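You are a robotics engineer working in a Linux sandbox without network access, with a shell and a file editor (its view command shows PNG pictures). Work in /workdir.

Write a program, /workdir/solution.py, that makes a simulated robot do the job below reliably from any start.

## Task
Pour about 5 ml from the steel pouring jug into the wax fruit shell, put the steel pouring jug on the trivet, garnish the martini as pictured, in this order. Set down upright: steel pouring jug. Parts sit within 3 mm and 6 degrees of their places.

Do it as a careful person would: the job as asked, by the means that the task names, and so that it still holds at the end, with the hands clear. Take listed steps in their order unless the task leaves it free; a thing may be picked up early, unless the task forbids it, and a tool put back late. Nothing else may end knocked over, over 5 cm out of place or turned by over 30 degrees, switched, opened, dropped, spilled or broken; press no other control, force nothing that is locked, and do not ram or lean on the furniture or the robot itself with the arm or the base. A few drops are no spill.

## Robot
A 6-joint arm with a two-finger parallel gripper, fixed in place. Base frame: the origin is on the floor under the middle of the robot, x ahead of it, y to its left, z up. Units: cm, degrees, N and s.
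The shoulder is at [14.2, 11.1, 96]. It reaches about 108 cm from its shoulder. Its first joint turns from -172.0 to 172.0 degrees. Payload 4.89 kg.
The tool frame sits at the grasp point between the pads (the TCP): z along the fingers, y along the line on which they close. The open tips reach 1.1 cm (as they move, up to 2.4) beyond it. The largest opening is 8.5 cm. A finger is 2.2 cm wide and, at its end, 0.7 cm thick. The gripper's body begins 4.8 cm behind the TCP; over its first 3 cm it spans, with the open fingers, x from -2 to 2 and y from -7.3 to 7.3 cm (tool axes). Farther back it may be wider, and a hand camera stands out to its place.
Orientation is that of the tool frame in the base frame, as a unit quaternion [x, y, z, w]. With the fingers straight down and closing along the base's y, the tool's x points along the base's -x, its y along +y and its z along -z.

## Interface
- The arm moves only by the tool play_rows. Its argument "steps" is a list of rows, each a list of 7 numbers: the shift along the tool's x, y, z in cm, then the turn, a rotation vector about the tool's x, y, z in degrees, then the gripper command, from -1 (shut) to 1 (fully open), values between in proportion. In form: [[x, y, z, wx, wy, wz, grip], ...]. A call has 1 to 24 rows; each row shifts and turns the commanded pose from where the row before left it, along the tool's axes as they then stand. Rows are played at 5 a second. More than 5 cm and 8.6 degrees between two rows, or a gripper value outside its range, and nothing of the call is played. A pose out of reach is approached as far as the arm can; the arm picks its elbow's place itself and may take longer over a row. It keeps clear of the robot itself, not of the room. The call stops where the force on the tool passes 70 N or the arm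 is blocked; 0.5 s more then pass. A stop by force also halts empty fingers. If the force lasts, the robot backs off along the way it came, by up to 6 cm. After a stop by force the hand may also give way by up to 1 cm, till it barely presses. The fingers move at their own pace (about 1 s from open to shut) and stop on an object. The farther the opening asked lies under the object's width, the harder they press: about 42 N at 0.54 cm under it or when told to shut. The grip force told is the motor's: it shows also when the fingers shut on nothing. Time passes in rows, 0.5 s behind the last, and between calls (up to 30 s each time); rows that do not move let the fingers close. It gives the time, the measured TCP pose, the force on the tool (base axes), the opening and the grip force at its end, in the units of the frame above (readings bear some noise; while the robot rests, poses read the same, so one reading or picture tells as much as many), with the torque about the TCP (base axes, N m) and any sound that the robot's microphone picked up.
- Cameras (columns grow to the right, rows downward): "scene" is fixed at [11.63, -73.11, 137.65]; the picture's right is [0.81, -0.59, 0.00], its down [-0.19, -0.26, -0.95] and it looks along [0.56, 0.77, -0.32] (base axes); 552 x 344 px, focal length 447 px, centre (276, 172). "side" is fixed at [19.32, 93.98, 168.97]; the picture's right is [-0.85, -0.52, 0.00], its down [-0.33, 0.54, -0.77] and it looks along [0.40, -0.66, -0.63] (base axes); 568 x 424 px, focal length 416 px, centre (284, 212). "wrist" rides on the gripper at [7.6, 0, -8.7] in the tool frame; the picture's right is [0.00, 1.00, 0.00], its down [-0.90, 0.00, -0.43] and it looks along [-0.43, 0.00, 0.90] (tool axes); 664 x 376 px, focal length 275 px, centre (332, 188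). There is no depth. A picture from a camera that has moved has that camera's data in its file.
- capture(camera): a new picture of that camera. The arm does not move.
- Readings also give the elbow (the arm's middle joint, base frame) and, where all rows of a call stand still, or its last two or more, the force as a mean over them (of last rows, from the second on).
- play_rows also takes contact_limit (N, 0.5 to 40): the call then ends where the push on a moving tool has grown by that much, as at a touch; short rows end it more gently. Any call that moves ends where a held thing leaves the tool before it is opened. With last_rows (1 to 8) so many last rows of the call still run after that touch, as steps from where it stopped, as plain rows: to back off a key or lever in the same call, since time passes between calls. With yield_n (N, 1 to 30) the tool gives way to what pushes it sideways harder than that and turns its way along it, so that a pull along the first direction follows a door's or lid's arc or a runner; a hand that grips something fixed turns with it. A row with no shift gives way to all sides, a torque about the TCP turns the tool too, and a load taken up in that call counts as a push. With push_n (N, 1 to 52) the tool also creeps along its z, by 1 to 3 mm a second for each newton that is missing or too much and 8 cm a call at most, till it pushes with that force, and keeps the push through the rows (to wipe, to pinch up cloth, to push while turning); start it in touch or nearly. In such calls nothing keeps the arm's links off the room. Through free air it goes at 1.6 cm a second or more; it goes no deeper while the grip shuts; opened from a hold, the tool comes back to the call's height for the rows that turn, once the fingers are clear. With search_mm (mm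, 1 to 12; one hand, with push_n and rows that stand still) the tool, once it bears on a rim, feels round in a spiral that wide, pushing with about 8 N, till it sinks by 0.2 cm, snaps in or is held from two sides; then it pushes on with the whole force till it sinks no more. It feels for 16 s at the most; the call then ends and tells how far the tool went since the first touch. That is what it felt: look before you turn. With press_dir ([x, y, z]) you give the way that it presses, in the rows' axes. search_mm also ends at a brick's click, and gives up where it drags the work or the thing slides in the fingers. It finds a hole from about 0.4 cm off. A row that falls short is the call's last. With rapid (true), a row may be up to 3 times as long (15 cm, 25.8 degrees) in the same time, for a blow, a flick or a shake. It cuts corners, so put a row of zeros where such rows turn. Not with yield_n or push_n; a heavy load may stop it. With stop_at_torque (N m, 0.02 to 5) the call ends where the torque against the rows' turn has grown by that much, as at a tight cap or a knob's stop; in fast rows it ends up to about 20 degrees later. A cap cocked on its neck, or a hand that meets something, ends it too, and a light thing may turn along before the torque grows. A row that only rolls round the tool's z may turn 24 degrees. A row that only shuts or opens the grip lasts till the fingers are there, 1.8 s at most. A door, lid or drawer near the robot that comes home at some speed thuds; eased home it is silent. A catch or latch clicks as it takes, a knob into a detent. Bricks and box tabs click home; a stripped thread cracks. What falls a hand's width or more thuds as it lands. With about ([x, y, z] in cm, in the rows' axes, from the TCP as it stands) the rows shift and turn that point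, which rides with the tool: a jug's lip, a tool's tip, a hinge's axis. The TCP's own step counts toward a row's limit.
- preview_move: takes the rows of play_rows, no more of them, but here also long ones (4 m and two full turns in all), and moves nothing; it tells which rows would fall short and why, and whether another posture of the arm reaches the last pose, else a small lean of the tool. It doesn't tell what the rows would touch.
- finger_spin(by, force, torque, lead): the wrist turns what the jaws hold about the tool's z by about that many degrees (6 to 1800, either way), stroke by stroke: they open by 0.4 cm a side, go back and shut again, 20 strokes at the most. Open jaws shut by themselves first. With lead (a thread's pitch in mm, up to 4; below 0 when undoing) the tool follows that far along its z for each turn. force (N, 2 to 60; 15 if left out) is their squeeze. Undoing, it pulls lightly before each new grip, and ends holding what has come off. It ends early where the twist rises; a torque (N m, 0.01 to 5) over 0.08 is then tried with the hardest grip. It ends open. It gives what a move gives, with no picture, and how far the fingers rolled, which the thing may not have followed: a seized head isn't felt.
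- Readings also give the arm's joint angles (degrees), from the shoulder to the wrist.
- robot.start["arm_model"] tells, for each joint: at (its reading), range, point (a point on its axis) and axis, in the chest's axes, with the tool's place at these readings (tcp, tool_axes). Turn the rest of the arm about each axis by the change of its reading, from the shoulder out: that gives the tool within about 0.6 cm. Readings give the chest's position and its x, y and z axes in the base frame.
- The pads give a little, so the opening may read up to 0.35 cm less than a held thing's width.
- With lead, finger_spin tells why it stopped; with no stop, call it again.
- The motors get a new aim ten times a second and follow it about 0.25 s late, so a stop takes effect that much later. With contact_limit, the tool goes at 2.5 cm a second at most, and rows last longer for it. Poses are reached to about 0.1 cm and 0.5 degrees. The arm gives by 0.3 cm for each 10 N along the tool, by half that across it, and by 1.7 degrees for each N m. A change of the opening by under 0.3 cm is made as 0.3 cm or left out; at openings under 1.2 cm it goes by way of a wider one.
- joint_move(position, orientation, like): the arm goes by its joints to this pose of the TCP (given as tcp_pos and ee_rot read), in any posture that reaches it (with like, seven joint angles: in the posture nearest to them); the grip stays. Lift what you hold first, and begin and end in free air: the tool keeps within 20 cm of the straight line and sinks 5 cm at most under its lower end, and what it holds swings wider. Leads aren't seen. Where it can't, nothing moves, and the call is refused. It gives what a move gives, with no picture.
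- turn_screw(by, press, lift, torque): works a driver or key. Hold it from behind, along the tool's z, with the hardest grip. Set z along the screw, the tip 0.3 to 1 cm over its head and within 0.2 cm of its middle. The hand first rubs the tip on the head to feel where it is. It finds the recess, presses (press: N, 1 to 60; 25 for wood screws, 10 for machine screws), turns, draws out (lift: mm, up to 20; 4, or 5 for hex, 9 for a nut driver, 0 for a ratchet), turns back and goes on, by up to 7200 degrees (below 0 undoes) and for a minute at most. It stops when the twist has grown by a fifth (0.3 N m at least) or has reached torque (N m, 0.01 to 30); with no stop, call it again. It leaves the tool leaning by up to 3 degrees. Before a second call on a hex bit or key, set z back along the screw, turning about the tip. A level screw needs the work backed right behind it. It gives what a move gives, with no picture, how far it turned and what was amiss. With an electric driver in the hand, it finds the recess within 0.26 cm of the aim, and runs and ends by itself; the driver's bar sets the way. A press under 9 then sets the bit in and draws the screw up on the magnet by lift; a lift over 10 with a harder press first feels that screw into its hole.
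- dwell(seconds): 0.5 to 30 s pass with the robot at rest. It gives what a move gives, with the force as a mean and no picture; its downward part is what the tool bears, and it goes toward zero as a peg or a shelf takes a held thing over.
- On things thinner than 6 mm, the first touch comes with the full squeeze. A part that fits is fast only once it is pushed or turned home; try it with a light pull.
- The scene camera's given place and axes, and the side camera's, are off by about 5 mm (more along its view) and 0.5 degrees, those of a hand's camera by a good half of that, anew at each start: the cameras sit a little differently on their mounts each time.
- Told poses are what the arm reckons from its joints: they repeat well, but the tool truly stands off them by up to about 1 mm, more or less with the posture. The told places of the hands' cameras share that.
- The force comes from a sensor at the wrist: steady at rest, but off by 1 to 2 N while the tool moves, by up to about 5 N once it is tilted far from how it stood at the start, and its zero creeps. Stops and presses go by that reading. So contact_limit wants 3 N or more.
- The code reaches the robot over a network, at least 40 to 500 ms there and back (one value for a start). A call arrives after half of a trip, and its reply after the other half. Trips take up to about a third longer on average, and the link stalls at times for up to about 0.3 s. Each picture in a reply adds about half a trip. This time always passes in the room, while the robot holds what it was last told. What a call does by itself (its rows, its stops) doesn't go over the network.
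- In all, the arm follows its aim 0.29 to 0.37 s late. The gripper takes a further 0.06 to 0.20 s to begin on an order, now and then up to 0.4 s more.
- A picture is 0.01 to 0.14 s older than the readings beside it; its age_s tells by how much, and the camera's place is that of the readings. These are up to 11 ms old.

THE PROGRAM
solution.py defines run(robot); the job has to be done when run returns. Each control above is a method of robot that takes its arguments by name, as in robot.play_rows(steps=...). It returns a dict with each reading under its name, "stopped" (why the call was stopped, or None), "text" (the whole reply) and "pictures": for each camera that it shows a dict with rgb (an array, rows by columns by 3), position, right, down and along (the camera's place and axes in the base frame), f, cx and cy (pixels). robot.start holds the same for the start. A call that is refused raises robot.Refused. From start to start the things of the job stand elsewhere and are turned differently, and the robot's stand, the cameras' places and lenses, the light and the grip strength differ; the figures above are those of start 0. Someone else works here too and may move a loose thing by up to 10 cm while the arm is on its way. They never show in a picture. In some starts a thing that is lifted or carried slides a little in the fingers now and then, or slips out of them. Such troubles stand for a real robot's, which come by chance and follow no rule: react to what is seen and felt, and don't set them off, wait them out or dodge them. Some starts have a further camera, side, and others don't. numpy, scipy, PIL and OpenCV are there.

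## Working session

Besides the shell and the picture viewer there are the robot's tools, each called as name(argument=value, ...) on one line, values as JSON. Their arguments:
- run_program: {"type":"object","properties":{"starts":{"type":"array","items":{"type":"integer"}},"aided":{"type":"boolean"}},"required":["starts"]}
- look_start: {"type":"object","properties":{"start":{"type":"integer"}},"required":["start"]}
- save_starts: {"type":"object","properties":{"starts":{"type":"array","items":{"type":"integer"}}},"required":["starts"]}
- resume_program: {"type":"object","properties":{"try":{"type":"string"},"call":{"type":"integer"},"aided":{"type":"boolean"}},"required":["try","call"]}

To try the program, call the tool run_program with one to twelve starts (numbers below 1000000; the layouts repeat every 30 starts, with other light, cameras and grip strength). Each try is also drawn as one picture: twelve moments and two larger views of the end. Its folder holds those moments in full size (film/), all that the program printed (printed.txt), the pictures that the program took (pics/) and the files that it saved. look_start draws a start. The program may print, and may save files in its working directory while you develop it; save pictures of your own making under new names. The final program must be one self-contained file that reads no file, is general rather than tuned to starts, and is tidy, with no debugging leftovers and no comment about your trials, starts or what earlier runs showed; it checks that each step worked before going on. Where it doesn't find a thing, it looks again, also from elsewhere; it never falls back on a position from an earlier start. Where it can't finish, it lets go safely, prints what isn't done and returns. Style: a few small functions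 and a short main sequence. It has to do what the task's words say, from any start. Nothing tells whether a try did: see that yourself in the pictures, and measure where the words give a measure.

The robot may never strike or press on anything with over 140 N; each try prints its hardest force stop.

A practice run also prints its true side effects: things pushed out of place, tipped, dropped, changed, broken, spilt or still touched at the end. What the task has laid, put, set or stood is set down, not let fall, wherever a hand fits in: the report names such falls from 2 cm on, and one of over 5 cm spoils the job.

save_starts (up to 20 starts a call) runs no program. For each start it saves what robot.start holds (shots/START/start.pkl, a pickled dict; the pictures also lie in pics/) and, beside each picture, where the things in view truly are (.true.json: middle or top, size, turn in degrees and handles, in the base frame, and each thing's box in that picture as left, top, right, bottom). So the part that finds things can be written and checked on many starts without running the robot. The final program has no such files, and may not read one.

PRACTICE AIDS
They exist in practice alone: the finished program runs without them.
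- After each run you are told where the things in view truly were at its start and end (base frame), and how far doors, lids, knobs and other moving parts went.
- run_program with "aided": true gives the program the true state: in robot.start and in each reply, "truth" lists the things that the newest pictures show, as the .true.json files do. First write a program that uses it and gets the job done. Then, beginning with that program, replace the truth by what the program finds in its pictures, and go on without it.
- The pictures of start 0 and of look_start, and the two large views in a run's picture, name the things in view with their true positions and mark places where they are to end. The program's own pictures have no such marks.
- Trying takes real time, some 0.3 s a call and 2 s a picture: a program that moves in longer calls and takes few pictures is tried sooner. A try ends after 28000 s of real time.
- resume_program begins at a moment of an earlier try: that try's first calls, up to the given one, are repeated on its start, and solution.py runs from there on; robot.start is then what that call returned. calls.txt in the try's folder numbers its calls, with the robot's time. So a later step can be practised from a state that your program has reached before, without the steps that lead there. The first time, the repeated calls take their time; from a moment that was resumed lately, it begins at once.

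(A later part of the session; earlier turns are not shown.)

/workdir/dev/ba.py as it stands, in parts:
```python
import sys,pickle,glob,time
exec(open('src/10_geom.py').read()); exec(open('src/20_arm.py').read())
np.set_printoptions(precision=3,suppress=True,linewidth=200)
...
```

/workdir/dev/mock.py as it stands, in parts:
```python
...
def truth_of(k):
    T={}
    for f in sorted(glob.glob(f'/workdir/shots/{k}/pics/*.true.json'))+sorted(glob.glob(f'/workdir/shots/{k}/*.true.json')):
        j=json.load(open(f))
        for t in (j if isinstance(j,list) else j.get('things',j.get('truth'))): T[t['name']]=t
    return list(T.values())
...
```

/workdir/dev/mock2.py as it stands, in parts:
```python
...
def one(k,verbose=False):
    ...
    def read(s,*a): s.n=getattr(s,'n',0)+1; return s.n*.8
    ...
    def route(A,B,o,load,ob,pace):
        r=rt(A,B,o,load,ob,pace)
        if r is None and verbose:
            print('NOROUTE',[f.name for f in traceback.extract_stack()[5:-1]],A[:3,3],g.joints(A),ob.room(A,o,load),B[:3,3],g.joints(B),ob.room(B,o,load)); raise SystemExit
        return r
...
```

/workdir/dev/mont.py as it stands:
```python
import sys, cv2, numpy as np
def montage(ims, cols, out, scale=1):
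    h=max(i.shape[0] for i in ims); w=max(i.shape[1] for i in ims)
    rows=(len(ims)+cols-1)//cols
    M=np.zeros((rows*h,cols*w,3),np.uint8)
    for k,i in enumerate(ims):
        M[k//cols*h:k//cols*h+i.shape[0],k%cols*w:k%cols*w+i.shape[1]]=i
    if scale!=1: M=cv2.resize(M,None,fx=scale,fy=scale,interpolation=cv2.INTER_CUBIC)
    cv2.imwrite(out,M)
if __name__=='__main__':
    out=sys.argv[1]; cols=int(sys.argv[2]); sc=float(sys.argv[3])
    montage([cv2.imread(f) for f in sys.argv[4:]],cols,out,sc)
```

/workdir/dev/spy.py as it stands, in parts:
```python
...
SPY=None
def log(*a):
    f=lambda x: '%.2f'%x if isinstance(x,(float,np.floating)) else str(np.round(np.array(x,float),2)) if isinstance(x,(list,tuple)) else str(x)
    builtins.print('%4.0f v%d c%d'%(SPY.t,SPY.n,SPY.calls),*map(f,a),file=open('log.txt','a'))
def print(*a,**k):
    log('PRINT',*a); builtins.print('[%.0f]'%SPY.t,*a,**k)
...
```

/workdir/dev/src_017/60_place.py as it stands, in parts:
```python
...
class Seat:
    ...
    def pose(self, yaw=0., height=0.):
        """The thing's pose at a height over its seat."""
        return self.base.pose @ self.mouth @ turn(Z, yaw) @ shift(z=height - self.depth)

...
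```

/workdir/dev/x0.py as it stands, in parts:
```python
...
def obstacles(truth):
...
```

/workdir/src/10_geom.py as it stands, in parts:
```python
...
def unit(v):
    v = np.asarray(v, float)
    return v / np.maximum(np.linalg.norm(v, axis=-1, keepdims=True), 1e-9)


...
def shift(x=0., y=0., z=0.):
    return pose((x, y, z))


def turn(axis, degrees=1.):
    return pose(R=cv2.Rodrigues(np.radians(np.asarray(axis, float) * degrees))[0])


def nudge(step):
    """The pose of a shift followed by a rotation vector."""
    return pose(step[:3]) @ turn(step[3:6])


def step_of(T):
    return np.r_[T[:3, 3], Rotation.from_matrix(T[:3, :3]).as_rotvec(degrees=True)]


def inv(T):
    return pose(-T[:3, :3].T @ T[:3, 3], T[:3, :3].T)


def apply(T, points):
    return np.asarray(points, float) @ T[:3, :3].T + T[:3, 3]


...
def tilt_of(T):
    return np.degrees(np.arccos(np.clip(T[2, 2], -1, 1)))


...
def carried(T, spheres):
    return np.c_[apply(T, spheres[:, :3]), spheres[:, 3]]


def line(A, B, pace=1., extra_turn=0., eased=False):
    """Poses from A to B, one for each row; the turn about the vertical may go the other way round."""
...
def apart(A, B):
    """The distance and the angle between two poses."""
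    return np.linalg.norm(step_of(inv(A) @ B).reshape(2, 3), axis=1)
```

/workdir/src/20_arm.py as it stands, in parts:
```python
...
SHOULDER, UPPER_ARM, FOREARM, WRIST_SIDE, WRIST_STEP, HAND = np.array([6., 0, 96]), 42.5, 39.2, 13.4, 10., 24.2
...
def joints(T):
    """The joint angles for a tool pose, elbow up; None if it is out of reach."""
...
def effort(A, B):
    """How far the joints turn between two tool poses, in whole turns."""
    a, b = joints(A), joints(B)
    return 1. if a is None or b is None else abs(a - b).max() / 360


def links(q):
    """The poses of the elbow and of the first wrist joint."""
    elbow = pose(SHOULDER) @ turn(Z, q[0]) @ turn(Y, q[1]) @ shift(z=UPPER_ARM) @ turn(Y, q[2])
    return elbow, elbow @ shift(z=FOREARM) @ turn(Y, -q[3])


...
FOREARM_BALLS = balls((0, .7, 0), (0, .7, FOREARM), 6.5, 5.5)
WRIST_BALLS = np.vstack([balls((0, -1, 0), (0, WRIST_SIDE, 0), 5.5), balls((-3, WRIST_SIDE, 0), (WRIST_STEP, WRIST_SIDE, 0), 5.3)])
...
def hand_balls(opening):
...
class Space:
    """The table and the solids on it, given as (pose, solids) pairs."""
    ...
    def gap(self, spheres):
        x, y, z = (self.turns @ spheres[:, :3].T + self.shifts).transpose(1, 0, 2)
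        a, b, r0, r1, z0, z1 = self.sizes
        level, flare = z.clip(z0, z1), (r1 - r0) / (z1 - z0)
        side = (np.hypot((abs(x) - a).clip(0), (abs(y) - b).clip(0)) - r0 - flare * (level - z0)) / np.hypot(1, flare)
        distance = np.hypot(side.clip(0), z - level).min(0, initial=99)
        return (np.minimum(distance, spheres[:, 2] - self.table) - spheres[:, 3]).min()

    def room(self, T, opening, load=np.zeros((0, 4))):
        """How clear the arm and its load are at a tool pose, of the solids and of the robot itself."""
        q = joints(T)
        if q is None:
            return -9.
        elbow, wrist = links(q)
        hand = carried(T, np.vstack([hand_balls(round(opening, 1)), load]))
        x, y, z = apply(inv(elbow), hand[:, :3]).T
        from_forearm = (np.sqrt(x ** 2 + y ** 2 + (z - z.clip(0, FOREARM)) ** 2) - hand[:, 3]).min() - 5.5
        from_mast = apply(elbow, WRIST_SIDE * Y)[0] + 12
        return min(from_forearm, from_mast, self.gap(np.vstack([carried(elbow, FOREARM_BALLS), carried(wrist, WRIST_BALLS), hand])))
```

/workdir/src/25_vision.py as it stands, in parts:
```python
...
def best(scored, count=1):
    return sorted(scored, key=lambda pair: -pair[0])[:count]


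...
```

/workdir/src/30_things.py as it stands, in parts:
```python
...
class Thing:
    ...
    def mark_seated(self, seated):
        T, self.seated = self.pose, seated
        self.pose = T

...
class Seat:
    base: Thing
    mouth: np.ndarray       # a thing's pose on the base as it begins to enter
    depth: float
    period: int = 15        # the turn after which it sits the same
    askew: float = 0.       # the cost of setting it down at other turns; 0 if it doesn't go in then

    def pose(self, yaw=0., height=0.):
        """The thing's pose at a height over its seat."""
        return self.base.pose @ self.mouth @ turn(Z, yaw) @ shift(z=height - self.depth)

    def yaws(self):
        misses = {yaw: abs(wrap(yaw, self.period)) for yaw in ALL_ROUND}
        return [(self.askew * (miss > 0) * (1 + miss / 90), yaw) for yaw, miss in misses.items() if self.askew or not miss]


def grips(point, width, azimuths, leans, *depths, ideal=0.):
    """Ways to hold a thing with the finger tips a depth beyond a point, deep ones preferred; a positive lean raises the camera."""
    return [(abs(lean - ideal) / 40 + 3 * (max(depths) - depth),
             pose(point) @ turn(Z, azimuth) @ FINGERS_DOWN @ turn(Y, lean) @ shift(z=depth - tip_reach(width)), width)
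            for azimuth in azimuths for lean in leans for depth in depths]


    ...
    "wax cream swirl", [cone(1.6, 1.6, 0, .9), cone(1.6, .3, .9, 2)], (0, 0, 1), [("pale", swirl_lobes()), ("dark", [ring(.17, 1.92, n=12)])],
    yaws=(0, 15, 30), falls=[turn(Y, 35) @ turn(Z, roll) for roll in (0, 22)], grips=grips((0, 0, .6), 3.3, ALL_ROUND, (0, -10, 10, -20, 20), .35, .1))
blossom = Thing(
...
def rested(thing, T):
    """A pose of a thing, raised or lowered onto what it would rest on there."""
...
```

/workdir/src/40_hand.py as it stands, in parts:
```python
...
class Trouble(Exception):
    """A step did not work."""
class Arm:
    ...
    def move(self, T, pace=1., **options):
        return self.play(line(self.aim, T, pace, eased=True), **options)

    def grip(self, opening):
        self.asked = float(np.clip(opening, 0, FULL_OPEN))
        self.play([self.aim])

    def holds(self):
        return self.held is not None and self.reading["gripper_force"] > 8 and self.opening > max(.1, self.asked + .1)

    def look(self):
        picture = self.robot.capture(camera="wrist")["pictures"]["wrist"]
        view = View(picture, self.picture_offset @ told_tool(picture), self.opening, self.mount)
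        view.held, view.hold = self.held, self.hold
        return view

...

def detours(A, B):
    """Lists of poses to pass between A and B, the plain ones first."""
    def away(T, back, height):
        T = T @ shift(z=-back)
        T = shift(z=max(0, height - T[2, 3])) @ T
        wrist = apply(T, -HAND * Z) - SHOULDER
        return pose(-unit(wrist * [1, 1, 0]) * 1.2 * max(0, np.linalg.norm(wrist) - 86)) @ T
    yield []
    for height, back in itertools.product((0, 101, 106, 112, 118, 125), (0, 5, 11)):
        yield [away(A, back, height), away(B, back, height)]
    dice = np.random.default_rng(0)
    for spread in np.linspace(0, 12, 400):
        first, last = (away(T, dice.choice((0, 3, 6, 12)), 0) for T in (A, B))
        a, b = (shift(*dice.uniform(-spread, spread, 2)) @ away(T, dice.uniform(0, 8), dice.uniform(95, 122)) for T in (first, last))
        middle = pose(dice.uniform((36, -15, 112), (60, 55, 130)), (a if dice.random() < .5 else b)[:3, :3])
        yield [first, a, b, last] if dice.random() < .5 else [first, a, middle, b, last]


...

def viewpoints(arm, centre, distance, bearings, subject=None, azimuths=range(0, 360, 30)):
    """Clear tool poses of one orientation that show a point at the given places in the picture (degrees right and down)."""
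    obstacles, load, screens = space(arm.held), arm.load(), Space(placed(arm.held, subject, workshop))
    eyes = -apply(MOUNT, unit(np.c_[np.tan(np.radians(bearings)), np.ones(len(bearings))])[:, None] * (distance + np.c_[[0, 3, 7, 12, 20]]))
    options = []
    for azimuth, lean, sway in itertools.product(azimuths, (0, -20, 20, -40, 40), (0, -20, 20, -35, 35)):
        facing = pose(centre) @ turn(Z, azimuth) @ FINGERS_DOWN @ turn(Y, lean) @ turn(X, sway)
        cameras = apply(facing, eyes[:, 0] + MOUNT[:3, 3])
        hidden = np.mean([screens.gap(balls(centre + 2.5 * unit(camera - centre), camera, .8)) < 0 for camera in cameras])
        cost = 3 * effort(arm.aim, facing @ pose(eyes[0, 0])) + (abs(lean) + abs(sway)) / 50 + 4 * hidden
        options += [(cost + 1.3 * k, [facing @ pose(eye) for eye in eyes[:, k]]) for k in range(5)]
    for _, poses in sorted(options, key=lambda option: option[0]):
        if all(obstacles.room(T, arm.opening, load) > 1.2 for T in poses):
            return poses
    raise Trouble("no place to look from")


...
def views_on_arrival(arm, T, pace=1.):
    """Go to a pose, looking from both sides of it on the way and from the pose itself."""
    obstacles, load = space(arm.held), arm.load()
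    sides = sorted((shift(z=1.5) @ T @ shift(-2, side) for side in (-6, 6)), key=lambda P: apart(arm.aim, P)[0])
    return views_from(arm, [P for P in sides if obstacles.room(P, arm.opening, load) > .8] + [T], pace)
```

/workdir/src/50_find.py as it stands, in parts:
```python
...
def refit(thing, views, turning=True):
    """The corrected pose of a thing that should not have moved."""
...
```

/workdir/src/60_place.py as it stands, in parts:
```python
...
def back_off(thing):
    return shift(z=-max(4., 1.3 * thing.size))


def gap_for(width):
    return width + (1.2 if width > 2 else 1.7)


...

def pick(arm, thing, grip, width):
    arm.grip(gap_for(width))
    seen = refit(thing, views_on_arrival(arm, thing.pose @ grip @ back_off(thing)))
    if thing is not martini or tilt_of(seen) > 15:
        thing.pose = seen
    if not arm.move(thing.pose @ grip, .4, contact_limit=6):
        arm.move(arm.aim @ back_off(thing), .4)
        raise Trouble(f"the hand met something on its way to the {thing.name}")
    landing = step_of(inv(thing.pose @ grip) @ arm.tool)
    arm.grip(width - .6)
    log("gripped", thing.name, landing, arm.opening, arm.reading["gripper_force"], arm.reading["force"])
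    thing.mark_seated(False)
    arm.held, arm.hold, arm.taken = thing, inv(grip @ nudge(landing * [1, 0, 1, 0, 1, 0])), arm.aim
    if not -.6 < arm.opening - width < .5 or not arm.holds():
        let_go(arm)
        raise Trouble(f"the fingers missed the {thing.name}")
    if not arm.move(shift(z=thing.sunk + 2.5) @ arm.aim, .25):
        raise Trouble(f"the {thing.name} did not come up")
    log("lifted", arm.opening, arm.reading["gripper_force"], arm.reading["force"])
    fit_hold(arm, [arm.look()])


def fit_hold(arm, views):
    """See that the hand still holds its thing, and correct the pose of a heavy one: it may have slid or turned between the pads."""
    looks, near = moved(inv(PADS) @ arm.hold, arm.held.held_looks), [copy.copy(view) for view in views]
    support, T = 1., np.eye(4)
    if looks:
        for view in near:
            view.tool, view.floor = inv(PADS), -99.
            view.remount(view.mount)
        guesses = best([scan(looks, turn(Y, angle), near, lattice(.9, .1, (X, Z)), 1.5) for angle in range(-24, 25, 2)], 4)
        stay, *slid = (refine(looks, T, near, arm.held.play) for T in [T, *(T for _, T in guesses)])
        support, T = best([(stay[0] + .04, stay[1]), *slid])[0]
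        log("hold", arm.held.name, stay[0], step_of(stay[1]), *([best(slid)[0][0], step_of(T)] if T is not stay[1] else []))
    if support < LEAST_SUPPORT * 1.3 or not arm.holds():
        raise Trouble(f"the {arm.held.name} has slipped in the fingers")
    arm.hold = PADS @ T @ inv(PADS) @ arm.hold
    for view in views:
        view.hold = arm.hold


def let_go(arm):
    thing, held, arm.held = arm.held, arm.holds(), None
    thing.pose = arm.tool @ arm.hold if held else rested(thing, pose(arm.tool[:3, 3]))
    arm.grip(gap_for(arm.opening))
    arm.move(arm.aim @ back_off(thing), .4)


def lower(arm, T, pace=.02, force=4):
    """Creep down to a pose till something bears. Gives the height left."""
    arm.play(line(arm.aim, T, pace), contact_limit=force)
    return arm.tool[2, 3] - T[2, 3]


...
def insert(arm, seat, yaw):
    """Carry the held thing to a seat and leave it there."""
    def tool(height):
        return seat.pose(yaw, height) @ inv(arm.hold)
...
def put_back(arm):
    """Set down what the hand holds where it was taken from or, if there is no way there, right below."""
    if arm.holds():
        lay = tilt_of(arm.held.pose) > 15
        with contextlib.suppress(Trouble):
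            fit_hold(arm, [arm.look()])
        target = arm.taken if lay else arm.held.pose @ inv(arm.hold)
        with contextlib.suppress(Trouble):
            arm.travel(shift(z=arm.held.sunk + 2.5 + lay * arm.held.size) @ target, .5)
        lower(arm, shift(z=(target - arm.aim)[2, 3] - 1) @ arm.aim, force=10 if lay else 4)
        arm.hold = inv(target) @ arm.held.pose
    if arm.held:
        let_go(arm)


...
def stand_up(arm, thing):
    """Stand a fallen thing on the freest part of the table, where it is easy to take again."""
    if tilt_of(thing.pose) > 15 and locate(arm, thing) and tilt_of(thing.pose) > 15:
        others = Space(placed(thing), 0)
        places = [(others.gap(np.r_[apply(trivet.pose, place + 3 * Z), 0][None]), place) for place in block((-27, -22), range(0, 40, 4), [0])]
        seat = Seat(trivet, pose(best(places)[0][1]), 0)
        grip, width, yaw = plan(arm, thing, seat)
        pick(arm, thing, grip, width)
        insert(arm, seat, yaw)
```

```bash
cd /workdir && python - <<'E'
s=open('src/60_place.py').read()
a=s.index('def pick'); b=s.index('def fit_hold')
s=s[:a]+'''def withdraw(arm, thing):
    arm.grip(max(arm.asked, gap_for(arm.opening)) if arm.held or arm.asked < arm.opening - .3 else arm.asked)
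    arm.held = None
    arm.move(arm.aim @ back_off(thing), .4)


def pick(arm, thing, grip, width):
    arm.grip(gap_for(width))
    seen = refit(thing, views_on_arrival(arm, thing.pose @ grip @ back_off(thing)))
    if thing is not martini or tilt_of(seen) > 15:
        thing.pose = seen
    if arm.move(thing.pose @ grip, .4, contact_limit=6):
        landing = step_of(inv(thing.pose @ grip) @ arm.tool)
        arm.grip(width - .6)
        log("gripped", thing.name, landing, arm.opening, arm.reading["gripper_force"], arm.reading["force"])
    if not (arm.grips() and -.6 < arm.opening - width < .5):
        withdraw(arm, thing, max(width, arm.opening) if arm.grips() else width)
        raise Trouble(f"the fingers missed the {thing.name}")
    thing.mark_seated(False)
    arm.held, arm.hold, arm.taken = thing, inv(grip @ nudge(landing * [1, 0, 1, 0, 1, 0])), arm.aim
    if not arm.move(shift(z=thing.sunk + 2.5) @ arm.aim, .25):
        raise Trouble(f"the {thing.name} did not come up")
    log("lifted", arm.opening, arm.reading["gripper_force"], arm.reading["force"])
    fit_hold(arm, [arm.look()])


'''+s[b:]
a=s.index('def withdraw'); b=s.index('def pick')
s=s[:a]+'''def withdraw(arm, thing, width):
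    arm.grip(gap_for(width))
    arm.move(arm.aim @ back_off(thing), .4)


'''+s[b:]
a=s.index('def let_go'); b=s.index('def lower')
s=s[:a]+'''def let_go(arm):
    thing, arm.held = arm.held, None
    thing.pose = arm.tool @ arm.hold if arm.grips() else rested(thing, pose(arm.tool[:3, 3]))
    withdraw(arm, thing, arm.opening)


'''+s[b:]
s=s.replace("arm.holds()","arm.grips()").replace("    if arm.grips():\n        lay","    if arm.held and arm.grips():\n        lay")
open('src/60_place.py','w').write(s)
s=open('src/40_hand.py').read()
s=s.replace("def holds(self):\n        return self.held is not None and ","def grips(self):\n        return ")
open('src/40_hand.py','w').write(s)
s=open('src/70_pour.py').read()
s=s.replace("    if arm.holds():","    if arm.held:").replace("arm.holds()","arm.grips()")
open('src/70_pour.py','w').write(s)
E
time WHY=1 OMP_NUM_THREADS=1 python dev/mock2.py 2>&1 | cut -c1-500
```

```text
start 0 t 449 pics 159 cpu 16 mart:1.2 shot:0.2 swir:1.0 blos:1.5 sign:1.5 stra:0.3 slic:0.5 shel:0.6 !Done.
start 1 t 428 pics 163 cpu 15 mart:2.2 shot:0.1 swir:0.2 blos:0.5 sign:1.7 stra:0.3 slic:0.3 shel:0.5 !Done.
start 2 t 473 pics 170 cpu 21 mart:1.8 !no clear way for the arm mart:1.7 shot:0.4 swir:0.2 blos:0.7 sign:1.4 stra:0.3 slic:0.4 shel:0.4 !Done.
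start 3 t 437 pics 159 cpu 13 mart:0.8 shot:0.2 swir:1.3 blos:1.2 sign:1.4 stra:0.3 slic:0.2 shel:0.2 !Done.
start 4 t 519 pics 179 cpu 18 shot:1.6 mart:9.5 mart:0.5 shot:0.3 swir:0.2 blos:4.9 sign:1.6 stra:0.4 slic:0.9 shel:0.5 !Done.
start 5 t 438 pics 159 cpu 16 mart:0.7 shot:0.2 swir:0.2 blos:0.6 sign:1.4 stra:0.3 slic:0.2 shel:0.2 !Done.
start 6 t 462 pics 174 cpu 20 swir:0.6 mart:0.8 shot:0.1 swir:0.2 blos:0.7 sign:1.6 stra:0.3 slic:0.4 shel:0.7 !Done.
start 7 t 491 pics 169 cpu 15 swir:0.6 mart:10.4 shot:0.4 swir:0.2 blos:1.9 sign:1.7 stra:0.3 slic:0.7 shel:0.7 !Done.
start 8 t 467 pics 167 cpu 17 shot:1.6 mart:1.1 shot:0.3 swir:0.3 blos:0.6 sign:1.6 stra:0.3 slic:0.2 shel:0.2 !Done.
start 9 t 315 pics 110 cpu 14 mart:5.1 shot:0.2 swir:0.3 blos:2.3 !no clear way for the arm 
   WHY wax jasmine blossom best 0.03 stage 0 garnish board seat 1.72 tilt 44 !HOLD wax jasmine blossom !Not done: placing the wax jasmine blossom, placing the name sign, placing the striped wax straw, placing the wax lime slice, placing the wax fruit shell
start 10 t 217 pics 76 cpu 17 mart:0.9 !no clear way for the arm mart:0.8 mart:0.8 !Not done: placing the martini candle, placing the shot glass candle, placing the wax cream swirl, placing the wax jasmine blossom, placing the name sign, placing the striped wax straw, placing the wax lime slice, placing the wax fruit shell
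start 11 t 479 pics 172 cpu 14 swir:3.0 mart:0.7 shot:0.2 swir:0.2 blos:1.0 sign:1.6 stra:0.4 slic:0.3 shel:0.4 !Done.
start 12 t 271 pics 100 cpu 9 swir:0.7 mart:0.6 shot:0.2 !no clear way for the arm shot:0.2 shot:0.2 !Not done: placing the shot glass candle, placing the wax cream swirl, placing the wax jasmine blossom, placing the name sign, placing the striped wax straw, placing the wax lime slice, placing the wax fruit shell
start 13 t 166 pics 63 cpu 3 
   WHY wax cream swirl best -9.00 stage 0 garnish board seat 6.85 tilt 0 !HOLD wax cream swirl !Not done: standing up the wax cream swirl, placing the martini candle, placing the shot glass candle, placing the wax cream swirl, placing the wax jasmine blossom, placing the name sign, placing the striped wax straw, placing the wax lime slice, placing the wax fruit shell
start 14 t 290 pics 105 cpu 8 mart:0.8 shot:0.4 swir:0.1 
   WHY wax jasmine blossom best -0.41 stage 1 garnish board seat 2.86 tilt 60 !HOLD wax jasmine blossom !Not done: placing the wax jasmine blossom, placing the name sign, placing the striped wax straw, placing the wax lime slice, placing the wax fruit shell
start 15 t 483 pics 173 cpu 16 swir:6.4 mart:2.5 shot:0.1 swir:0.3 blos:1.6 sign:1.4 stra:0.3 slic:0.5 shel:0.8 !Done.
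start 16 t 448 pics 163 cpu 19 mart:1.3 !no clear way for the arm mart:1.2 shot:0.2 swir:0.2 blos:1.2 sign:1.4 stra:0.4 slic:0.3 shel:0.3 !Done.
start 17 t 242 pics 76 cpu 11 swir:0.6 mart:4.3 !no clear way for the arm !Not done: placing the martini candle, placing the shot glass candle, placing the wax cream swirl, placing the wax jasmine blossom, placing the name sign, placing the striped wax straw, placing the wax lime slice, placing the wax fruit shell
start 18 t 204 pics 66 cpu 9 mart:1.3 !no clear way for the arm !Not done: placing the martini candle, placing the shot glass candle, placing the wax cream swirl, placing the wax jasmine blossom, placing the name sign, placing the striped wax straw, placing the wax lime slice, placing the wax fruit shell
start 19 t 436 pics 164 cpu 22 mart:0.7 shot:0.2 swir:1.6 blos:0.7 sign:1.7 stra:0.3 slic:0.3 shel:0.6 !Done.
start 20 t 180 pics 66 cpu 8 mart:4.5 !no clear way for the arm mart:4.5 mart:4.5 !Not done: placing the martini candle, placing the shot glass candle, placing the wax cream swirl, placing the wax jasmine blossom, placing the name sign, placing the striped wax straw, placing the wax lime slice, placing the wax fruit shell
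start 21 t 254 pics 91 cpu 9 mart:1.2 shot:0.2 !no clear way for the arm shot:0.2 shot:0.3 !Not done: placing the shot glass candle, placing the wax cream swirl, placing the wax jasmine blossom, placing the name sign, placing the striped wax straw, placing the wax lime slice, placing the wax fruit shell
start 22 t 186 pics 67 cpu 14 mart:0.8 !no clear way for the arm mart:0.7 mart:0.7 !Not done: placing the martini candle, placing the shot glass candle, placing the wax cream swirl, placing the wax jasmine blossom, placing the name sign, placing the striped wax straw, placing the wax lime slice, placing the wax fruit shell
start 23 t 510 pics 175 cpu 19 swir:2.5 mart:1.2 shot:0.1 swir:0.3 blos:1.9 sign:1.7 stra:0.3 slic:0.5 shel:0.7 !Done.
start 24 t 473 pics 175 cpu 14 swir:1.3 mart:0.6 shot:0.1 swir:0.3 blos:4.6 sign:1.4 stra:0.3 slic:0.6 shel:0.7 !Done.
start 25 t 508 pics 180 cpu 21 shot:1.9 mart:0.9 !no clear way for the arm mart:1.0 shot:0.2 swir:0.3 blos:3.0 sign:1.8 stra:0.3 slic:0.4 shel:0.3 !Done.
start 26 t 560 pics 192 cpu 20 shot:1.0 swir:0.8 mart:1.2 !no clear way for the arm mart:1.0 shot:0.2 swir:0.2 blos:1.1 sign:1.5 stra:0.3 slic:0.6 shel:0.3 !Done.
start 27 t 320 pics 104 cpu 18 mart:3.2 shot:0.2 swir:0.2 blos:7.6 !no clear way for the arm !Not done: placing the wax jasmine blossom, placing the name sign, placing the striped wax straw, placing the wax lime slice, placing the wax fruit shell
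start 28 t 445 pics 159 cpu 12 mart:1.2 shot:0.2 swir:0.2 blos:5.2 sign:1.8 stra:0.3 slic:0.5 shel:0.4 !Done.
start 29 t 468 pics 171 cpu 13 swir:2.4 mart:1.6 shot:0.2 swir:0.3 blos:4.3 sign:1.4 stra:0.4 slic:0.4 shel:0.8 !Done.
real	3m56.443s
user	7m32.372s
sys	0m2.815s
```

```bash
cd /workdir && for k in 10 12 18 20 21 22 17 27; do echo $k; done | xargs -P2 -I{} sh -c 'OMP_NUM_THREADS=1 python dev/mock2.py {} -v 2>&1 | grep NOROUTE | sed "s/^/{} /"' | sed 's/  */ /g'
```

```text
12 NOROUTE ['insert', 'views_on_arrival', 'views_from', 'travel'] [65.4 59.9 99.6] [ 36.1 53.51 32.79 86.31 90. -50.9 ] 2.1417478122198284 [ 56.77 44.86 101.5 ] [ 30.06 25.35 77.49 102.84 90. -27.94] 1.5990908339469785
10 NOROUTE ['insert', 'views_on_arrival', 'views_from', 'travel'] [ 52.33 68.02 100.27] [ 61.27 54.88 46.51 95.27 151.82 96.94] 1.9398454370141103 [ 41.08 35.68 103.99] [ 3.36 -7.92 143.58 167.61 33.59 -53.18] 5.096372199839779
18 NOROUTE ['locate', 'inspect', 'views_from', 'travel'] [ 60.42 27.3 101.44] [ 21.54 53.01 34.87 34.2 109.27 166.36] 2.2231058421326777 [ 63.45 16.99 115.01] [ 3.55 12.54 74.93 87.47 90. 123.55] 5.600886398563583
20 NOROUTE ['pick', 'pick', 'views_on_arrival', 'views_from', 'travel'] [45.23 72.64 97.72] [ 62.53 53.33 42.79 94.59 127.39 -32.45] 1.1494049687711732 [50.31 71.84 99.91] [ 59.22 55.16 36.78 92.95 127.4 -36.62] 1.0081070218401296
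21 NOROUTE ['insert', 'views_on_arrival', 'views_from', 'travel'] [76.4 44.6 99.6] [ 23.1 51.09 37.3 88.39 90. 156.1 ] 2.1797026028786624 [ 58.87 29.64 101.5 ] [ 16.5 15.76 90.85 106.61 90. 163.5 ] 3.3257196684938064
22 NOROUTE ['pick', 'pick', 'views_on_arrival', 'views_from', 'travel'] [ 56.92 59.98 104.64] [ 54.27 41.05 67.6 124.08 144.54 71.28] 1.1803526368681845 [ 61.99 70.86 104.64] [ 55.75 63.2 25.78 102.39 144.91 73.76] 1.1803526368681587
17 NOROUTE ['locate', 'inspect', 'views_from', 'travel'] [ 38.16 39.12 100.77] [ 59.31 15.6 108.35 107.03 150.61 109.24] 1.3159515227085476 [ 50.53 28.95 115.01] [ 18.42 2.98 85.89 88.87 90. 138.42] 5.600886398563587
27 NOROUTE ['locate', 'inspect', 'views_from', 'travel'] [71.66 19.23 96.94] [-7.84 49.95 49.61 48.39 52.89 25.9 ] 0.15193298593900595 [66.76 33.46 96.31] [ 25.12 41.56 58.7 82.02 111.6 -4.93] 1.6999821626551124
```

```bash
cd /workdir && python - <<'E'
s=open('dev/mock2.py').read()
s=s.replace("; raise SystemExit","; pickle.dump((A,B,o,load,{t.name:t.pose for t in g.THINGS},ob.__dict__),open(f'/tmp/nr{k}.pkl','wb')); raise SystemExit")
open('dev/mock2.py','w').write(s)
E
for k in 10 12 18 20 21 22 17 27; do echo $k; done | xargs -P2 -I{} sh -c 'OMP_NUM_THREADS=1 python dev/mock2.py {} -v >/dev/null 2>&1'
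cat > dev/nr.py <<'E'
exec(open('dev/util.py').read())
np.set_printoptions(precision=1,suppress=True)
def parts(ob,T,o,load):
    q=joints(T)
    if q is None: return 'unreach'
    elbow,wrist=links(q); hand=carried(T,np.vstack([hand_balls(round(o,1)),load])); x,y,z=apply(inv(elbow),hand[:,:3]).T
    d=dict(fore=(np.sqrt(x**2+y**2+(z-z.clip(0,FOREARM))**2)-hand[:,3]).min()-5.5,mast=apply(elbow,WRIST_SIDE*Y)[0]+12,arm=ob.gap(carried(elbow,FOREARM_BALLS)),wrist=ob.gap(carried(wrist,WRIST_BALLS)),hand=ob.gap(carried(T,hand_balls(round(o,1)))),load=ob.gap(carried(T,load)) if len(load) else 9)
    k=min(d,key=d.get); return '%s %.1f'%(k,d[k])
for k in sys.argv[1:]:
    A,B,o,load,P,dd=pickle.load(open(f'/tmp/nr{k}.pkl','rb')); ob=Space([]); ob.__dict__.update(dd)
    print(k,'ends',parts(ob,A,o,load),'|',parts(ob,B,o,load), route(A,B,o,load,ob,1) is not None)
    for bt in list(itertools.islice(detours(A,B),19))[10::4]:
        pts=[A,*bt,B]; 
        print('   ',[p[:3,3] for p in bt],[min((parts(ob,T,o,load) for T in line(a,b,.6)),key=lambda s:-9 if s=='unreach' else float(s.split()[1])) for a,b in itertools.pairwise(pts)])
E
python dev/nr.py 10 12 18 20 21 22 17 27 | sed 's/array//g;s/  */ /g'
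```

```text
10 ends fore 1.9 | fore 5.1 False
 [([ 51.3, 65.1, 112. ]), ([ 41.1, 35.7, 112. ])] ['fore 1.9', 'fore 0.9', 'fore 5.1']
 [([ 46.7, 64. , 118. ]), ([ 39.9, 31.4, 118. ])] ['fore 1.8', 'mast -1.9', 'mast -0.8']
 [([ 41.4, 61.8, 125. ]), ([ 38.4, 26.3, 125. ])] ['fore 1.4', 'mast -6.7', 'mast -2.9']
12 ends load 2.1 | hand 1.6 False
 [([ 59.1, 53.6, 112. ]), ([ 56.8, 44.9, 112. ])] ['load 0.5', 'load 3.4', 'hand 1.6']
 [([ 56.8, 51.2, 118. ]), ([ 56.8, 44.9, 118. ])] ['load 0.6', 'load 5.7', 'hand 1.6']
 [([ 53.8, 48.2, 125. ]), ([ 56.6, 44.7, 125. ])] ['load 0.6', 'fore 6.8', 'hand 1.6']
18 ends hand 2.2 | hand 5.6 False
 [([ 60.4, 27.3, 112. ]), ([ 63.5, 17. , 115. ])] ['unreach', 'unreach', 'hand 5.6']
 [([ 57.9, 26.8, 118. ]), ([ 63.5, 17. , 120. ])] ['unreach', 'unreach', 'hand 5.6']
 [([ 54. , 25.6, 125. ]), ([ 63.5, 17. , 126. ])] ['unreach', 'unreach', 'hand 5.6']
20 ends fore 1.1 | fore 1.0 False
 [([ 43.3, 66.7, 112. ]), ([ 47.6, 65. , 112. ])] ['fore 1.1', 'fore 1.0', 'fore 1.0']
 [([ 39.8, 64.6, 118. ]), ([ 44. , 63.2, 118. ])] ['fore 1.2', 'fore 1.0', 'fore 1.0']
 [([ 35.9, 61.6, 125. ]), ([ 39.9, 60.4, 125. ])] ['fore 1.2', 'fore 1.1', 'fore 1.0']
21 ends load 2.2 | load 3.3 False
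 [([ 69.8, 40.4, 112. ]), ([ 58.9, 29.6, 112. ])] ['load 0.6', 'fore 6.8', 'load 3.3']
 [([ 67. , 38.6, 118. ]), ([ 58.9, 29.6, 118. ])] ['load 0.6', 'fore 6.8', 'load 3.3']
 [([ 63.4, 36.3, 125. ]), ([ 58.9, 29.6, 125. ])] ['load 0.6', 'fore 6.8', 'load 3.3']
22 ends hand 1.2 | hand 1.2 False
 [([ 56.9, 60. , 112. ]), ([ 58.5, 63.6, 112. ])] ['hand 0.4', 'fore 1.9', 'hand -0.5']
 [([ 53.2, 61.7, 118. ]), ([ 54.1, 62.8, 118. ])] ['hand 0.9', 'fore 2.0', 'hand -0.2']
 [([ 48.1, 62.3, 125. ]), ([ 48.9, 61.2, 125. ])] ['hand 1.2', 'fore 2.2', 'hand 0.0']
17 ends fore 1.3 | hand 5.6 False
 [([ 38.2, 39.1, 112. ]), ([ 50.5, 29. , 115. ])] ['hand -0.3', 'fore 1.5', 'hand 5.6']
 [([ 34.8, 42. , 118. ]), ([ 50.5, 29. , 120. ])] ['fore 1.0', 'fore 1.2', 'hand 5.6']
 [([ 30.7, 45.4, 125. ]), ([ 50.5, 29. , 126. ])] ['fore 0.9', 'fore 1.2', 'hand 5.6']
27 ends hand 0.2 | hand 1.7 False
 [([ 71.7, 19.2, 112. ]), ([ 66.8, 33.5, 112. ])] ['hand -0.5', 'unreach', 'hand 1.7']
 [([ 71.8, 15.8, 118. ]), ([ 63.1, 32.7, 118. ])] ['unreach', 'unreach', 'hand 1.7']
 [([ 67.9, 12.3, 125. ]), ([ 58.7, 31.4, 125. ])] ['unreach', 'unreach', 'hand 1.7']
```

```bash
cd /workdir && python - <<'E'
s=open('src/40_hand.py').read()
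a=s.index('def detours'); b=s.index('def viewpoints')
s=s[:a]+'''def raised(T, back, height):
    """A pose drawn back and lifted, and brought nearer if it is out of easy reach then."""
    T = T @ shift(z=-back)
    T, inward = shift(z=max(0, height - T[2, 3])) @ T, unit((SHOULDER - apply(T, -HAND * Z)) * [1, 1, 0])
    options = (pose(inward * way) @ T for way in range(0, 30, 2))
    return next((P for P in options if joints(P) is not None and joints(P)[2] > 28), T)


def detours(A, B, leg, tilting):
    """Lists of poses from A to B: plain ones first, then ones found by growing random ways out from both ends."""
    yield [A, B]
    for height, back in itertools.product((0, 101, 106, 112, 118), (0, 5, 11)):
        yield [A, raised(A, back, height), raised(B, back, height), B]
    dice, trees = np.random.default_rng(0), ([[A]], [[B]])
    for side in (0, 1) * 500:
        way, size = trees[side][int(len(trees[side]) * dice.random() ** .6)], dice.choice((2, 5, 9))
        twist = turn(dice.normal(size=3) * (tilting, tilting, 3) * size)
        T = pose(way[-1][:3, 3] + dice.normal((-.2, 0, .5 * (way[-1][2, 3] < 118)), 1) * size, (twist @ way[-1])[:3, :3])
        if leg(way[-1], T) is not None:
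            trees[side].append(way + [T])
            other = min(trees[1 - side], key=lambda other: apart(other[-1], T) @ (1, .3))
            yield (way + [T] + other[::-1])[::1 - 2 * side]


def route(A, B, opening, load, obstacles, pace):
    """Legs (lists of poses) of a clear way from A to B, or None."""
    ends, known = [obstacles.room(T, opening, load) - .15 for T in (A, B)], {}

    def clear(T):
        need = min(1.2, *(end + np.linalg.norm((T - P)[:3, 3]) / 12 for end, P in zip(ends, (A, B))))
        return obstacles.room(T, opening, load) > max(need, -5)

    def leg(a, b):
        key = a.tobytes() + b.tobytes()
        if key not in known:
            turns = (0, 360, -360) if effort(a, b) > .3 else (0,)
            known[key] = next((line(a, b, pace, extra, eased=len(load) > 0) * int(apart(a, b).max() > .01)
                               for extra in turns if all(map(clear, line(a, b, .6, extra)[::-1]))), None)
        return known[key]

    for way in detours(A, B, leg, len(load) == 0):
        if all(leg(a, b) is not None for a, b in itertools.pairwise(way)):
            legs = []
            while len(way) > 1:
                skip = next(k for k in range(len(way) - 1, 0, -1) if leg(way[0], way[k]) is not None)
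                legs, way = legs + [leg(way[0], way[skip])], way[skip:]
            return legs


'''+s[b:]
open('src/40_hand.py','w').write(s)
s=open('src/20_arm.py').read()
s=s.replace('''        """How clear the arm and its load are at a tool pose, of the solids and of the robot itself."""''','''        """How clear of the solids the arm and its load are at a tool pose; -9 if the robot can't take it."""''')
a=s.index("        from_forearm =")
s=s[:a]+'''        from_forearm = (np.sqrt(x ** 2 + y ** 2 + (z - z.clip(0, FOREARM)) ** 2) - hand[:, 3]).min()
        if from_forearm < 5.5 or apply(elbow, WRIST_SIDE * Y)[0] < -12:
            return -9.
        return self.gap(np.vstack([carried(elbow, FOREARM_BALLS), carried(wrist, WRIST_BALLS), hand]))
'''
open('src/20_arm.py','w').write(s)
E
cat > dev/nr2.py <<'E'
exec(open('dev/util.py').read())
for k in sys.argv[1:]:
    A,B,o,load,P,dd=pickle.load(open(f'/tmp/nr{k}.pkl','rb')); ob=Space([]); ob.__dict__.update(dd)
    t=time.time(); r=route(A,B,o,load,ob,1); print(k,r and [len(l) for l in r],r and [l[-1][:3,3].round() for l in r if l],'%.1f'%(time.time()-t))
E
python dev/nr2.py 10 12 18 20 21 22 17 27
```

```text
10 [5, 23] [array([ 52.,  68., 112.]), array([ 41.,  36., 104.])] 0.5
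12 [3, 7, 2] [array([ 64.,  58., 106.]), array([ 57.,  45., 106.]), array([ 57.,  45., 101.])] 0.0
18 [4, 7] [array([ 65.,  30., 108.]), array([ 63.,  17., 115.])] 0.2
20 [2] [array([ 50.,  72., 100.])] 0.0
21 [5, 8] [array([ 73.,  42., 111.]), array([ 59.,  30., 101.])] 0.0
22 [2, 3, 2] [array([ 53.,  62., 107.]), array([ 57.,  71., 107.]), array([ 62.,  71., 105.])] 0.0
17 [3, 14, 3] [array([ 31.,  45., 106.]), array([ 51.,  29., 126.]), array([ 51.,  29., 115.])] 0.1
27 [5, 15, 4] [array([ 69.,  15., 100.]), array([ 72.,  37., 100.]), array([67., 33., 96.])] 0.3
```

```bash
cd /workdir && time WHY=1 OMP_NUM_THREADS=1 python dev/mock2.py 2>&1 | sed 's/, placing.*//' | cut -c1-300
```

```text
start 0 t 431 pics 159 cpu 15 mart:1.1 shot:0.2 swir:0.2 blos:1.5 sign:1.5 stra:0.3 slic:0.5 shel:0.6 !Done.
start 1 t 417 pics 163 cpu 17 mart:2.2 shot:0.1 swir:0.2 blos:0.5 sign:1.7 stra:0.3 slic:0.3 shel:0.5 !Done.
start 2 t 442 pics 162 cpu 18 mart:1.8 shot:0.4 swir:0.2 blos:0.7 sign:1.4 stra:0.3 slic:0.4 shel:0.4 !Done.
start 3 t 423 pics 159 cpu 13 mart:0.8 shot:0.2 swir:1.3 blos:1.2 sign:1.4 stra:0.3 slic:0.2 shel:0.2 !Done.
start 4 t 503 pics 181 cpu 16 shot:1.6 mart:8.6 mart:0.6 shot:0.3 swir:0.1 blos:4.6 sign:1.6 stra:0.4 slic:0.8 shel:0.5 !Done.
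start 5 t 429 pics 158 cpu 17 mart:0.6 shot:0.1 swir:0.3 blos:0.6 sign:1.4 stra:0.3 slic:0.2 shel:0.2 !Done.
start 6 t 456 pics 174 cpu 19 swir:0.6 mart:0.7 shot:0.1 swir:0.2 blos:0.7 sign:1.6 stra:0.3 slic:0.4 shel:0.7 !Done.
start 7 t 475 pics 169 cpu 17 swir:0.6 mart:10.4 shot:0.4 swir:1.0 blos:2.1 sign:1.7 stra:0.3 slic:0.7 shel:0.7 !Done.
start 8 t 456 pics 167 cpu 18 shot:1.6 mart:1.1 shot:0.3 swir:0.3 blos:0.6 sign:1.6 stra:0.3 slic:0.2 shel:0.2 !Done.
start 9 t 457 pics 165 cpu 17 mart:5.1 shot:0.2 swir:0.3 blos:2.3 sign:1.7 stra:0.3 slic:0.5 shel:0.3 !Done.
start 10 t 435 pics 161 cpu 15 mart:0.9 shot:0.2 swir:0.3 blos:1.1 sign:1.7 stra:0.3 slic:0.4 shel:0.3 !Done.
start 11 t 463 pics 172 cpu 17 swir:3.0 mart:0.6 shot:0.2 swir:0.2 blos:1.0 sign:1.6 stra:0.4 slic:0.3 shel:0.4 !Done.
start 12 t 449 pics 172 cpu 15 swir:0.7 mart:0.6 shot:0.2 swir:0.2 blos:1.7 sign:1.8 stra:0.3 slic:0.4 shel:0.2 !Done.
start 13 t 164 pics 64 cpu 5 
   WHY wax cream swirl best -9.00 stage 0 garnish board seat 16.19 tilt 0 !HOLD wax cream swirl !Not done: standing up the wax cream swirl
start 14 t 281 pics 105 cpu 12 mart:0.8 shot:0.4 swir:0.1 
   WHY wax jasmine blossom best -0.41 stage 1 garnish board seat 2.86 tilt 60 !HOLD wax jasmine blossom !Not done: placing the wax jasmine blossom
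start 15 t 467 pics 173 cpu 16 swir:6.4 mart:2.5 shot:0.1 swir:0.3 blos:1.6 sign:1.4 stra:0.3 slic:0.5 shel:0.8 !Done.
start 16 t 429 pics 160 cpu 17 mart:1.2 shot:0.2 swir:1.0 blos:1.2 sign:1.4 stra:0.4 slic:0.3 shel:0.3 !Done.
start 17 t 474 pics 174 cpu 20 swir:0.6 mart:3.9 shot:0.1 swir:0.3 blos:0.5 sign:1.5 stra:0.3 slic:0.5 shel:0.2 !Done.
start 18 t 423 pics 160 cpu 17 mart:1.3 shot:0.1 swir:0.3 blos:2.3 sign:1.4 stra:0.3 slic:0.2 shel:0.9 !Done.
start 19 t 429 pics 164 cpu 20 mart:0.7 shot:0.2 swir:1.6 blos:0.7 sign:1.7 stra:0.3 slic:0.3 shel:0.6 !Done.
start 20 t 435 pics 163 cpu 17 mart:3.7 shot:0.2 swir:0.1 blos:0.5 sign:1.6 stra:0.4 slic:0.4 shel:0.3 !Done.
start 21 t 425 pics 160 cpu 16 mart:1.2 shot:0.2 swir:0.2 blos:0.4 sign:1.4 stra:0.3 slic:0.7 shel:0.8 !Done.
start 22 t 423 pics 161 cpu 11 mart:0.8 shot:0.2 swir:0.3 blos:3.4 sign:1.5 stra:0.3 slic:0.2 shel:0.3 !Done.
start 23 t 485 pics 175 cpu 16 swir:2.5 mart:1.2 shot:0.1 swir:0.3 blos:1.9 sign:1.7 stra:0.3 slic:0.5 shel:0.7 !Done.
start 24 t 461 pics 175 cpu 11 swir:1.3 mart:0.6 shot:0.1 swir:0.3 blos:4.6 sign:1.4 stra:0.3 slic:0.6 shel:0.7 !Done.
start 25 t 475 pics 172 cpu 10 shot:1.9 mart:0.9 shot:0.2 swir:0.3 blos:3.0 sign:1.8 stra:0.3 slic:0.4 shel:0.3 !Done.
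start 26 t 518 pics 184 cpu 13 shot:1.0 swir:0.8 mart:1.2 shot:0.2 swir:0.2 blos:1.1 sign:1.5 stra:0.3 slic:0.6 shel:0.3 !Done.
start 27 t 447 pics 160 cpu 11 mart:3.2 shot:0.2 swir:0.2 blos:7.6 sign:1.4 stra:0.3 slic:0.6 shel:1.0 !Done.
start 28 t 442 pics 160 cpu 11 mart:1.2 shot:0.2 swir:0.2 blos:5.2 sign:1.8 stra:0.3 slic:0.5 shel:0.4 !Done.
start 29 t 458 pics 171 cpu 11 swir:2.4 mart:1.6 shot:0.2 swir:0.3 blos:4.3 sign:1.4 stra:0.4 slic:0.4 shel:0.8 !Done.
real	3m57.793s
user	7m37.410s
sys	0m3.674s
```

```bash
cd /workdir && python - <<'E'
import sys; sys.path.insert(0,'dev')
from mock import truth_of
for k in range(30):
    T={t['name']:t for t in truth_of(k)}
    print(k,' | '.join('%s %s t%d'%(n.split()[-2][:4] if 'candle' in n else n.split()[-1][:4],T[n]['centre'],T[n]['tilt']) for n in ('martini candle','shot glass candle','wax cream swirl','wax jasmine blossom','wax lime slice','name sign','striped wax straw') if n in T and (T[n]['tilt']>8)), [n for n in ('martini candle','shot glass candle','wax cream swirl','wax jasmine blossom','wax lime slice','name sign','striped wax straw') if n not in T])
E
```

```text
0 blos [51.4, 60.9, 91.0] t65 []
1  []
2  []
3 blos [54.0, 55.9, 91.5] t43 []
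4 mart [53.2, 72.4, 94.2] t86 | glas [41.1, 30.2, 92.0] t86 | blos [40.2, 61.6, 91.5] t43 []
5  []
6 swir [47.2, 60.1, 91.7] t30 []
7 mart [72.6, 76.3, 94.2] t86 | swir [52.5, 64.3, 91.7] t31 | blos [51.9, 50.5, 91.0] t65 []
8 glas [54.7, 47.5, 92.1] t86 []
9 mart [62.1, 67.4, 94.2] t86 | blos [43.7, 52.1, 91.5] t43 []
10 blos [61.0, 44.3, 91.0] t65 []
11 swir [54.3, 42.3, 91.8] t39 []
12 swir [48.4, 50.7, 91.7] t34 | blos [43.8, 63.9, 91.5] t43 []
13 swir [53.2, 77.3, 91.7] t35 []
14 blos [62.3, 62.9, 91.0] t65 []
15 swir [59.4, 35.7, 91.8] t39 | blos [37.1, 41.6, 91.0] t65 []
16 blos [52.2, 36.8, 91.5] t43 []
17 mart [45.6, 80.1, 94.2] t86 | swir [37.1, 48.1, 91.8] t41 []
18 blos [48.8, 65.7, 91.5] t43 []
19  []
20 mart [53.6, 72.1, 94.2] t86 ['striped wax straw']
21  []
22 blos [46.3, 58.8, 91.0] t65 []
23 swir [38.3, 65.0, 91.8] t43 | blos [37.2, 58.9, 91.0] t65 []
24 swir [44.5, 57.4, 91.7] t32 | blos [37.1, 41.1, 91.0] t65 []
25 glas [65.3, 42.5, 92.1] t86 | blos [43.9, 66.3, 91.5] t43 []
26 glas [65.2, 35.7, 92.0] t86 | swir [50.5, 40.6, 91.7] t33 | blos [41.7, 63.8, 91.0] t65 []
27 mart [67.1, 77.0, 94.2] t86 | blos [46.9, 47.2, 91.0] t65 []
28 blos [47.1, 61.8, 91.0] t65 []
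29 swir [42.3, 61.1, 91.6] t28 | blos [42.0, 70.7, 91.0] t65 []
```

look_start(start=13)

```text
time_s: 0.0
tcp_pos: [38.28, 6.56, 129.94]
ee_rot: [0.0, 1.0, 0.0, 0.001]
force: [0.0, 0.0, 0.0]
torque: [0.0, 0.0, 0.0]
opening: 8.51
gripper_force: 0.0
joint angles: [-12.5, -20.2, 0.0, 82.4, 62.4, 90.0, -12.5]
elbow: [-8.2, 3.89, 135.89]
chest position: [-0.0, -0.0, 96.0]
chest axes: [[1.0, 0.0, 0.0], [0.0, 1.0, 0.0], [0.0, 0.0, 1.0]]
pictures: runs/018_start13/pics/000_scene.png, runs/018_start13/pics/000_wrist.png, runs/018_start13/pics/000_side.png
```

View /workdir/runs/018_start13/pics/000_side.png

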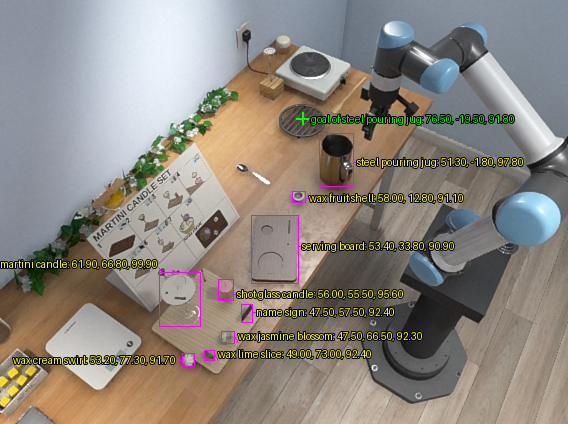

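```bash
cd /workdir && python - <<'E'
s=open('src/30_things.py').read()
s=s.replace("ALL_ROUND, (0, -10, 10, -20, 20), .35, .1))","ALL_ROUND, (0, -10, 10, -20, 20, -35, 35, -50, 50), .35, .1))")
s=s.replace('''at other turns; 0 if it doesn't go in then
''','''at other turns; 0 if it doesn't go in then
    lean: np.ndarray = None  # how the thing leans as it is let go, if not upright
''')
s=s.replace("return self.base.pose @ self.mouth @ turn(Z, yaw) @ shift(z=height - self.depth)","return self.base.pose @ self.mouth @ turn(Z, yaw) @ shift(z=height - self.depth) @ (np.eye(4) if self.lean is None else self.lean)")
open('src/30_things.py','w').write(s)
s=open('src/60_place.py').read()
s=s.replace('''    """Stand a fallen thing on the freest part of the table, where it is easy to take again."""''','''    """Stand a fallen thing on the freest part of the table, where it is easy to take again. The squat swirl rights itself there."""''')
s=s.replace('''        seat = Seat(trivet, pose(best(places)[0][1]), 0)
''','''        lean = pose(Z * 1.6 * np.sin(np.radians(tilt_of(thing.pose))), thing.pose[:3, :3]) if thing is swirl else None
        seat = Seat(trivet, pose(best(places)[0][1]), 0, lean=lean)
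''')
open('src/60_place.py','w').write(s)
E
cat > dev/extra.py <<'E'


class Late(Exception): pass
def attempt(arm, step, *arguments):
    log('STEP',step.__name__,*[a.name for a in arguments if hasattr(a,'name')])
    for _ in range(2):
        if SPY.t>LIMIT: return False
        try:
            step(arm, *arguments)
            return True
        except (Trouble, arm.robot.Refused) as trouble:
            print(trouble)
            put_back(arm)
    return step not in (survey,calibrate) and not (arguments and arguments[0] is martini)
LIMIT=850
E
WHY=1 OMP_NUM_THREADS=1 python dev/mock2.py 13 15 11 23 29 12 2>&1 | sed 's/, placing.*//' | cut -c1-300
```

```text
start 13 t 471 pics 172 cpu 17 swir:4.6 mart:1.3 shot:0.2 swir:0.3 blos:0.7 sign:1.7 stra:0.4 slic:0.5 shel:0.2 !Done.
start 15 t 466 pics 173 cpu 15 swir:3.2 mart:2.5 shot:0.1 swir:0.4 blos:1.4 sign:1.4 stra:0.3 slic:0.5 shel:0.8 !Done.
start 11 t 462 pics 173 cpu 15 swir:2.7 mart:0.6 shot:0.2 swir:0.4 blos:0.7 sign:1.6 stra:0.4 slic:0.3 shel:0.4 !Done.
start 23 t 485 pics 175 cpu 18 swir:2.4 mart:1.2 shot:0.1 swir:0.4 blos:1.9 sign:1.7 stra:0.3 slic:0.5 shel:0.7 !Done.
start 29 t 461 pics 171 cpu 15 swir:2.0 mart:1.6 shot:0.2 swir:0.4 blos:4.3 sign:1.4 stra:0.4 slic:0.4 shel:0.8 !Done.
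start 12 t 451 pics 173 cpu 13 swir:0.7 mart:0.5 shot:0.2 swir:0.8 blos:1.7 sign:1.8 stra:0.3 slic:0.4 shel:0.2 !Done.
```

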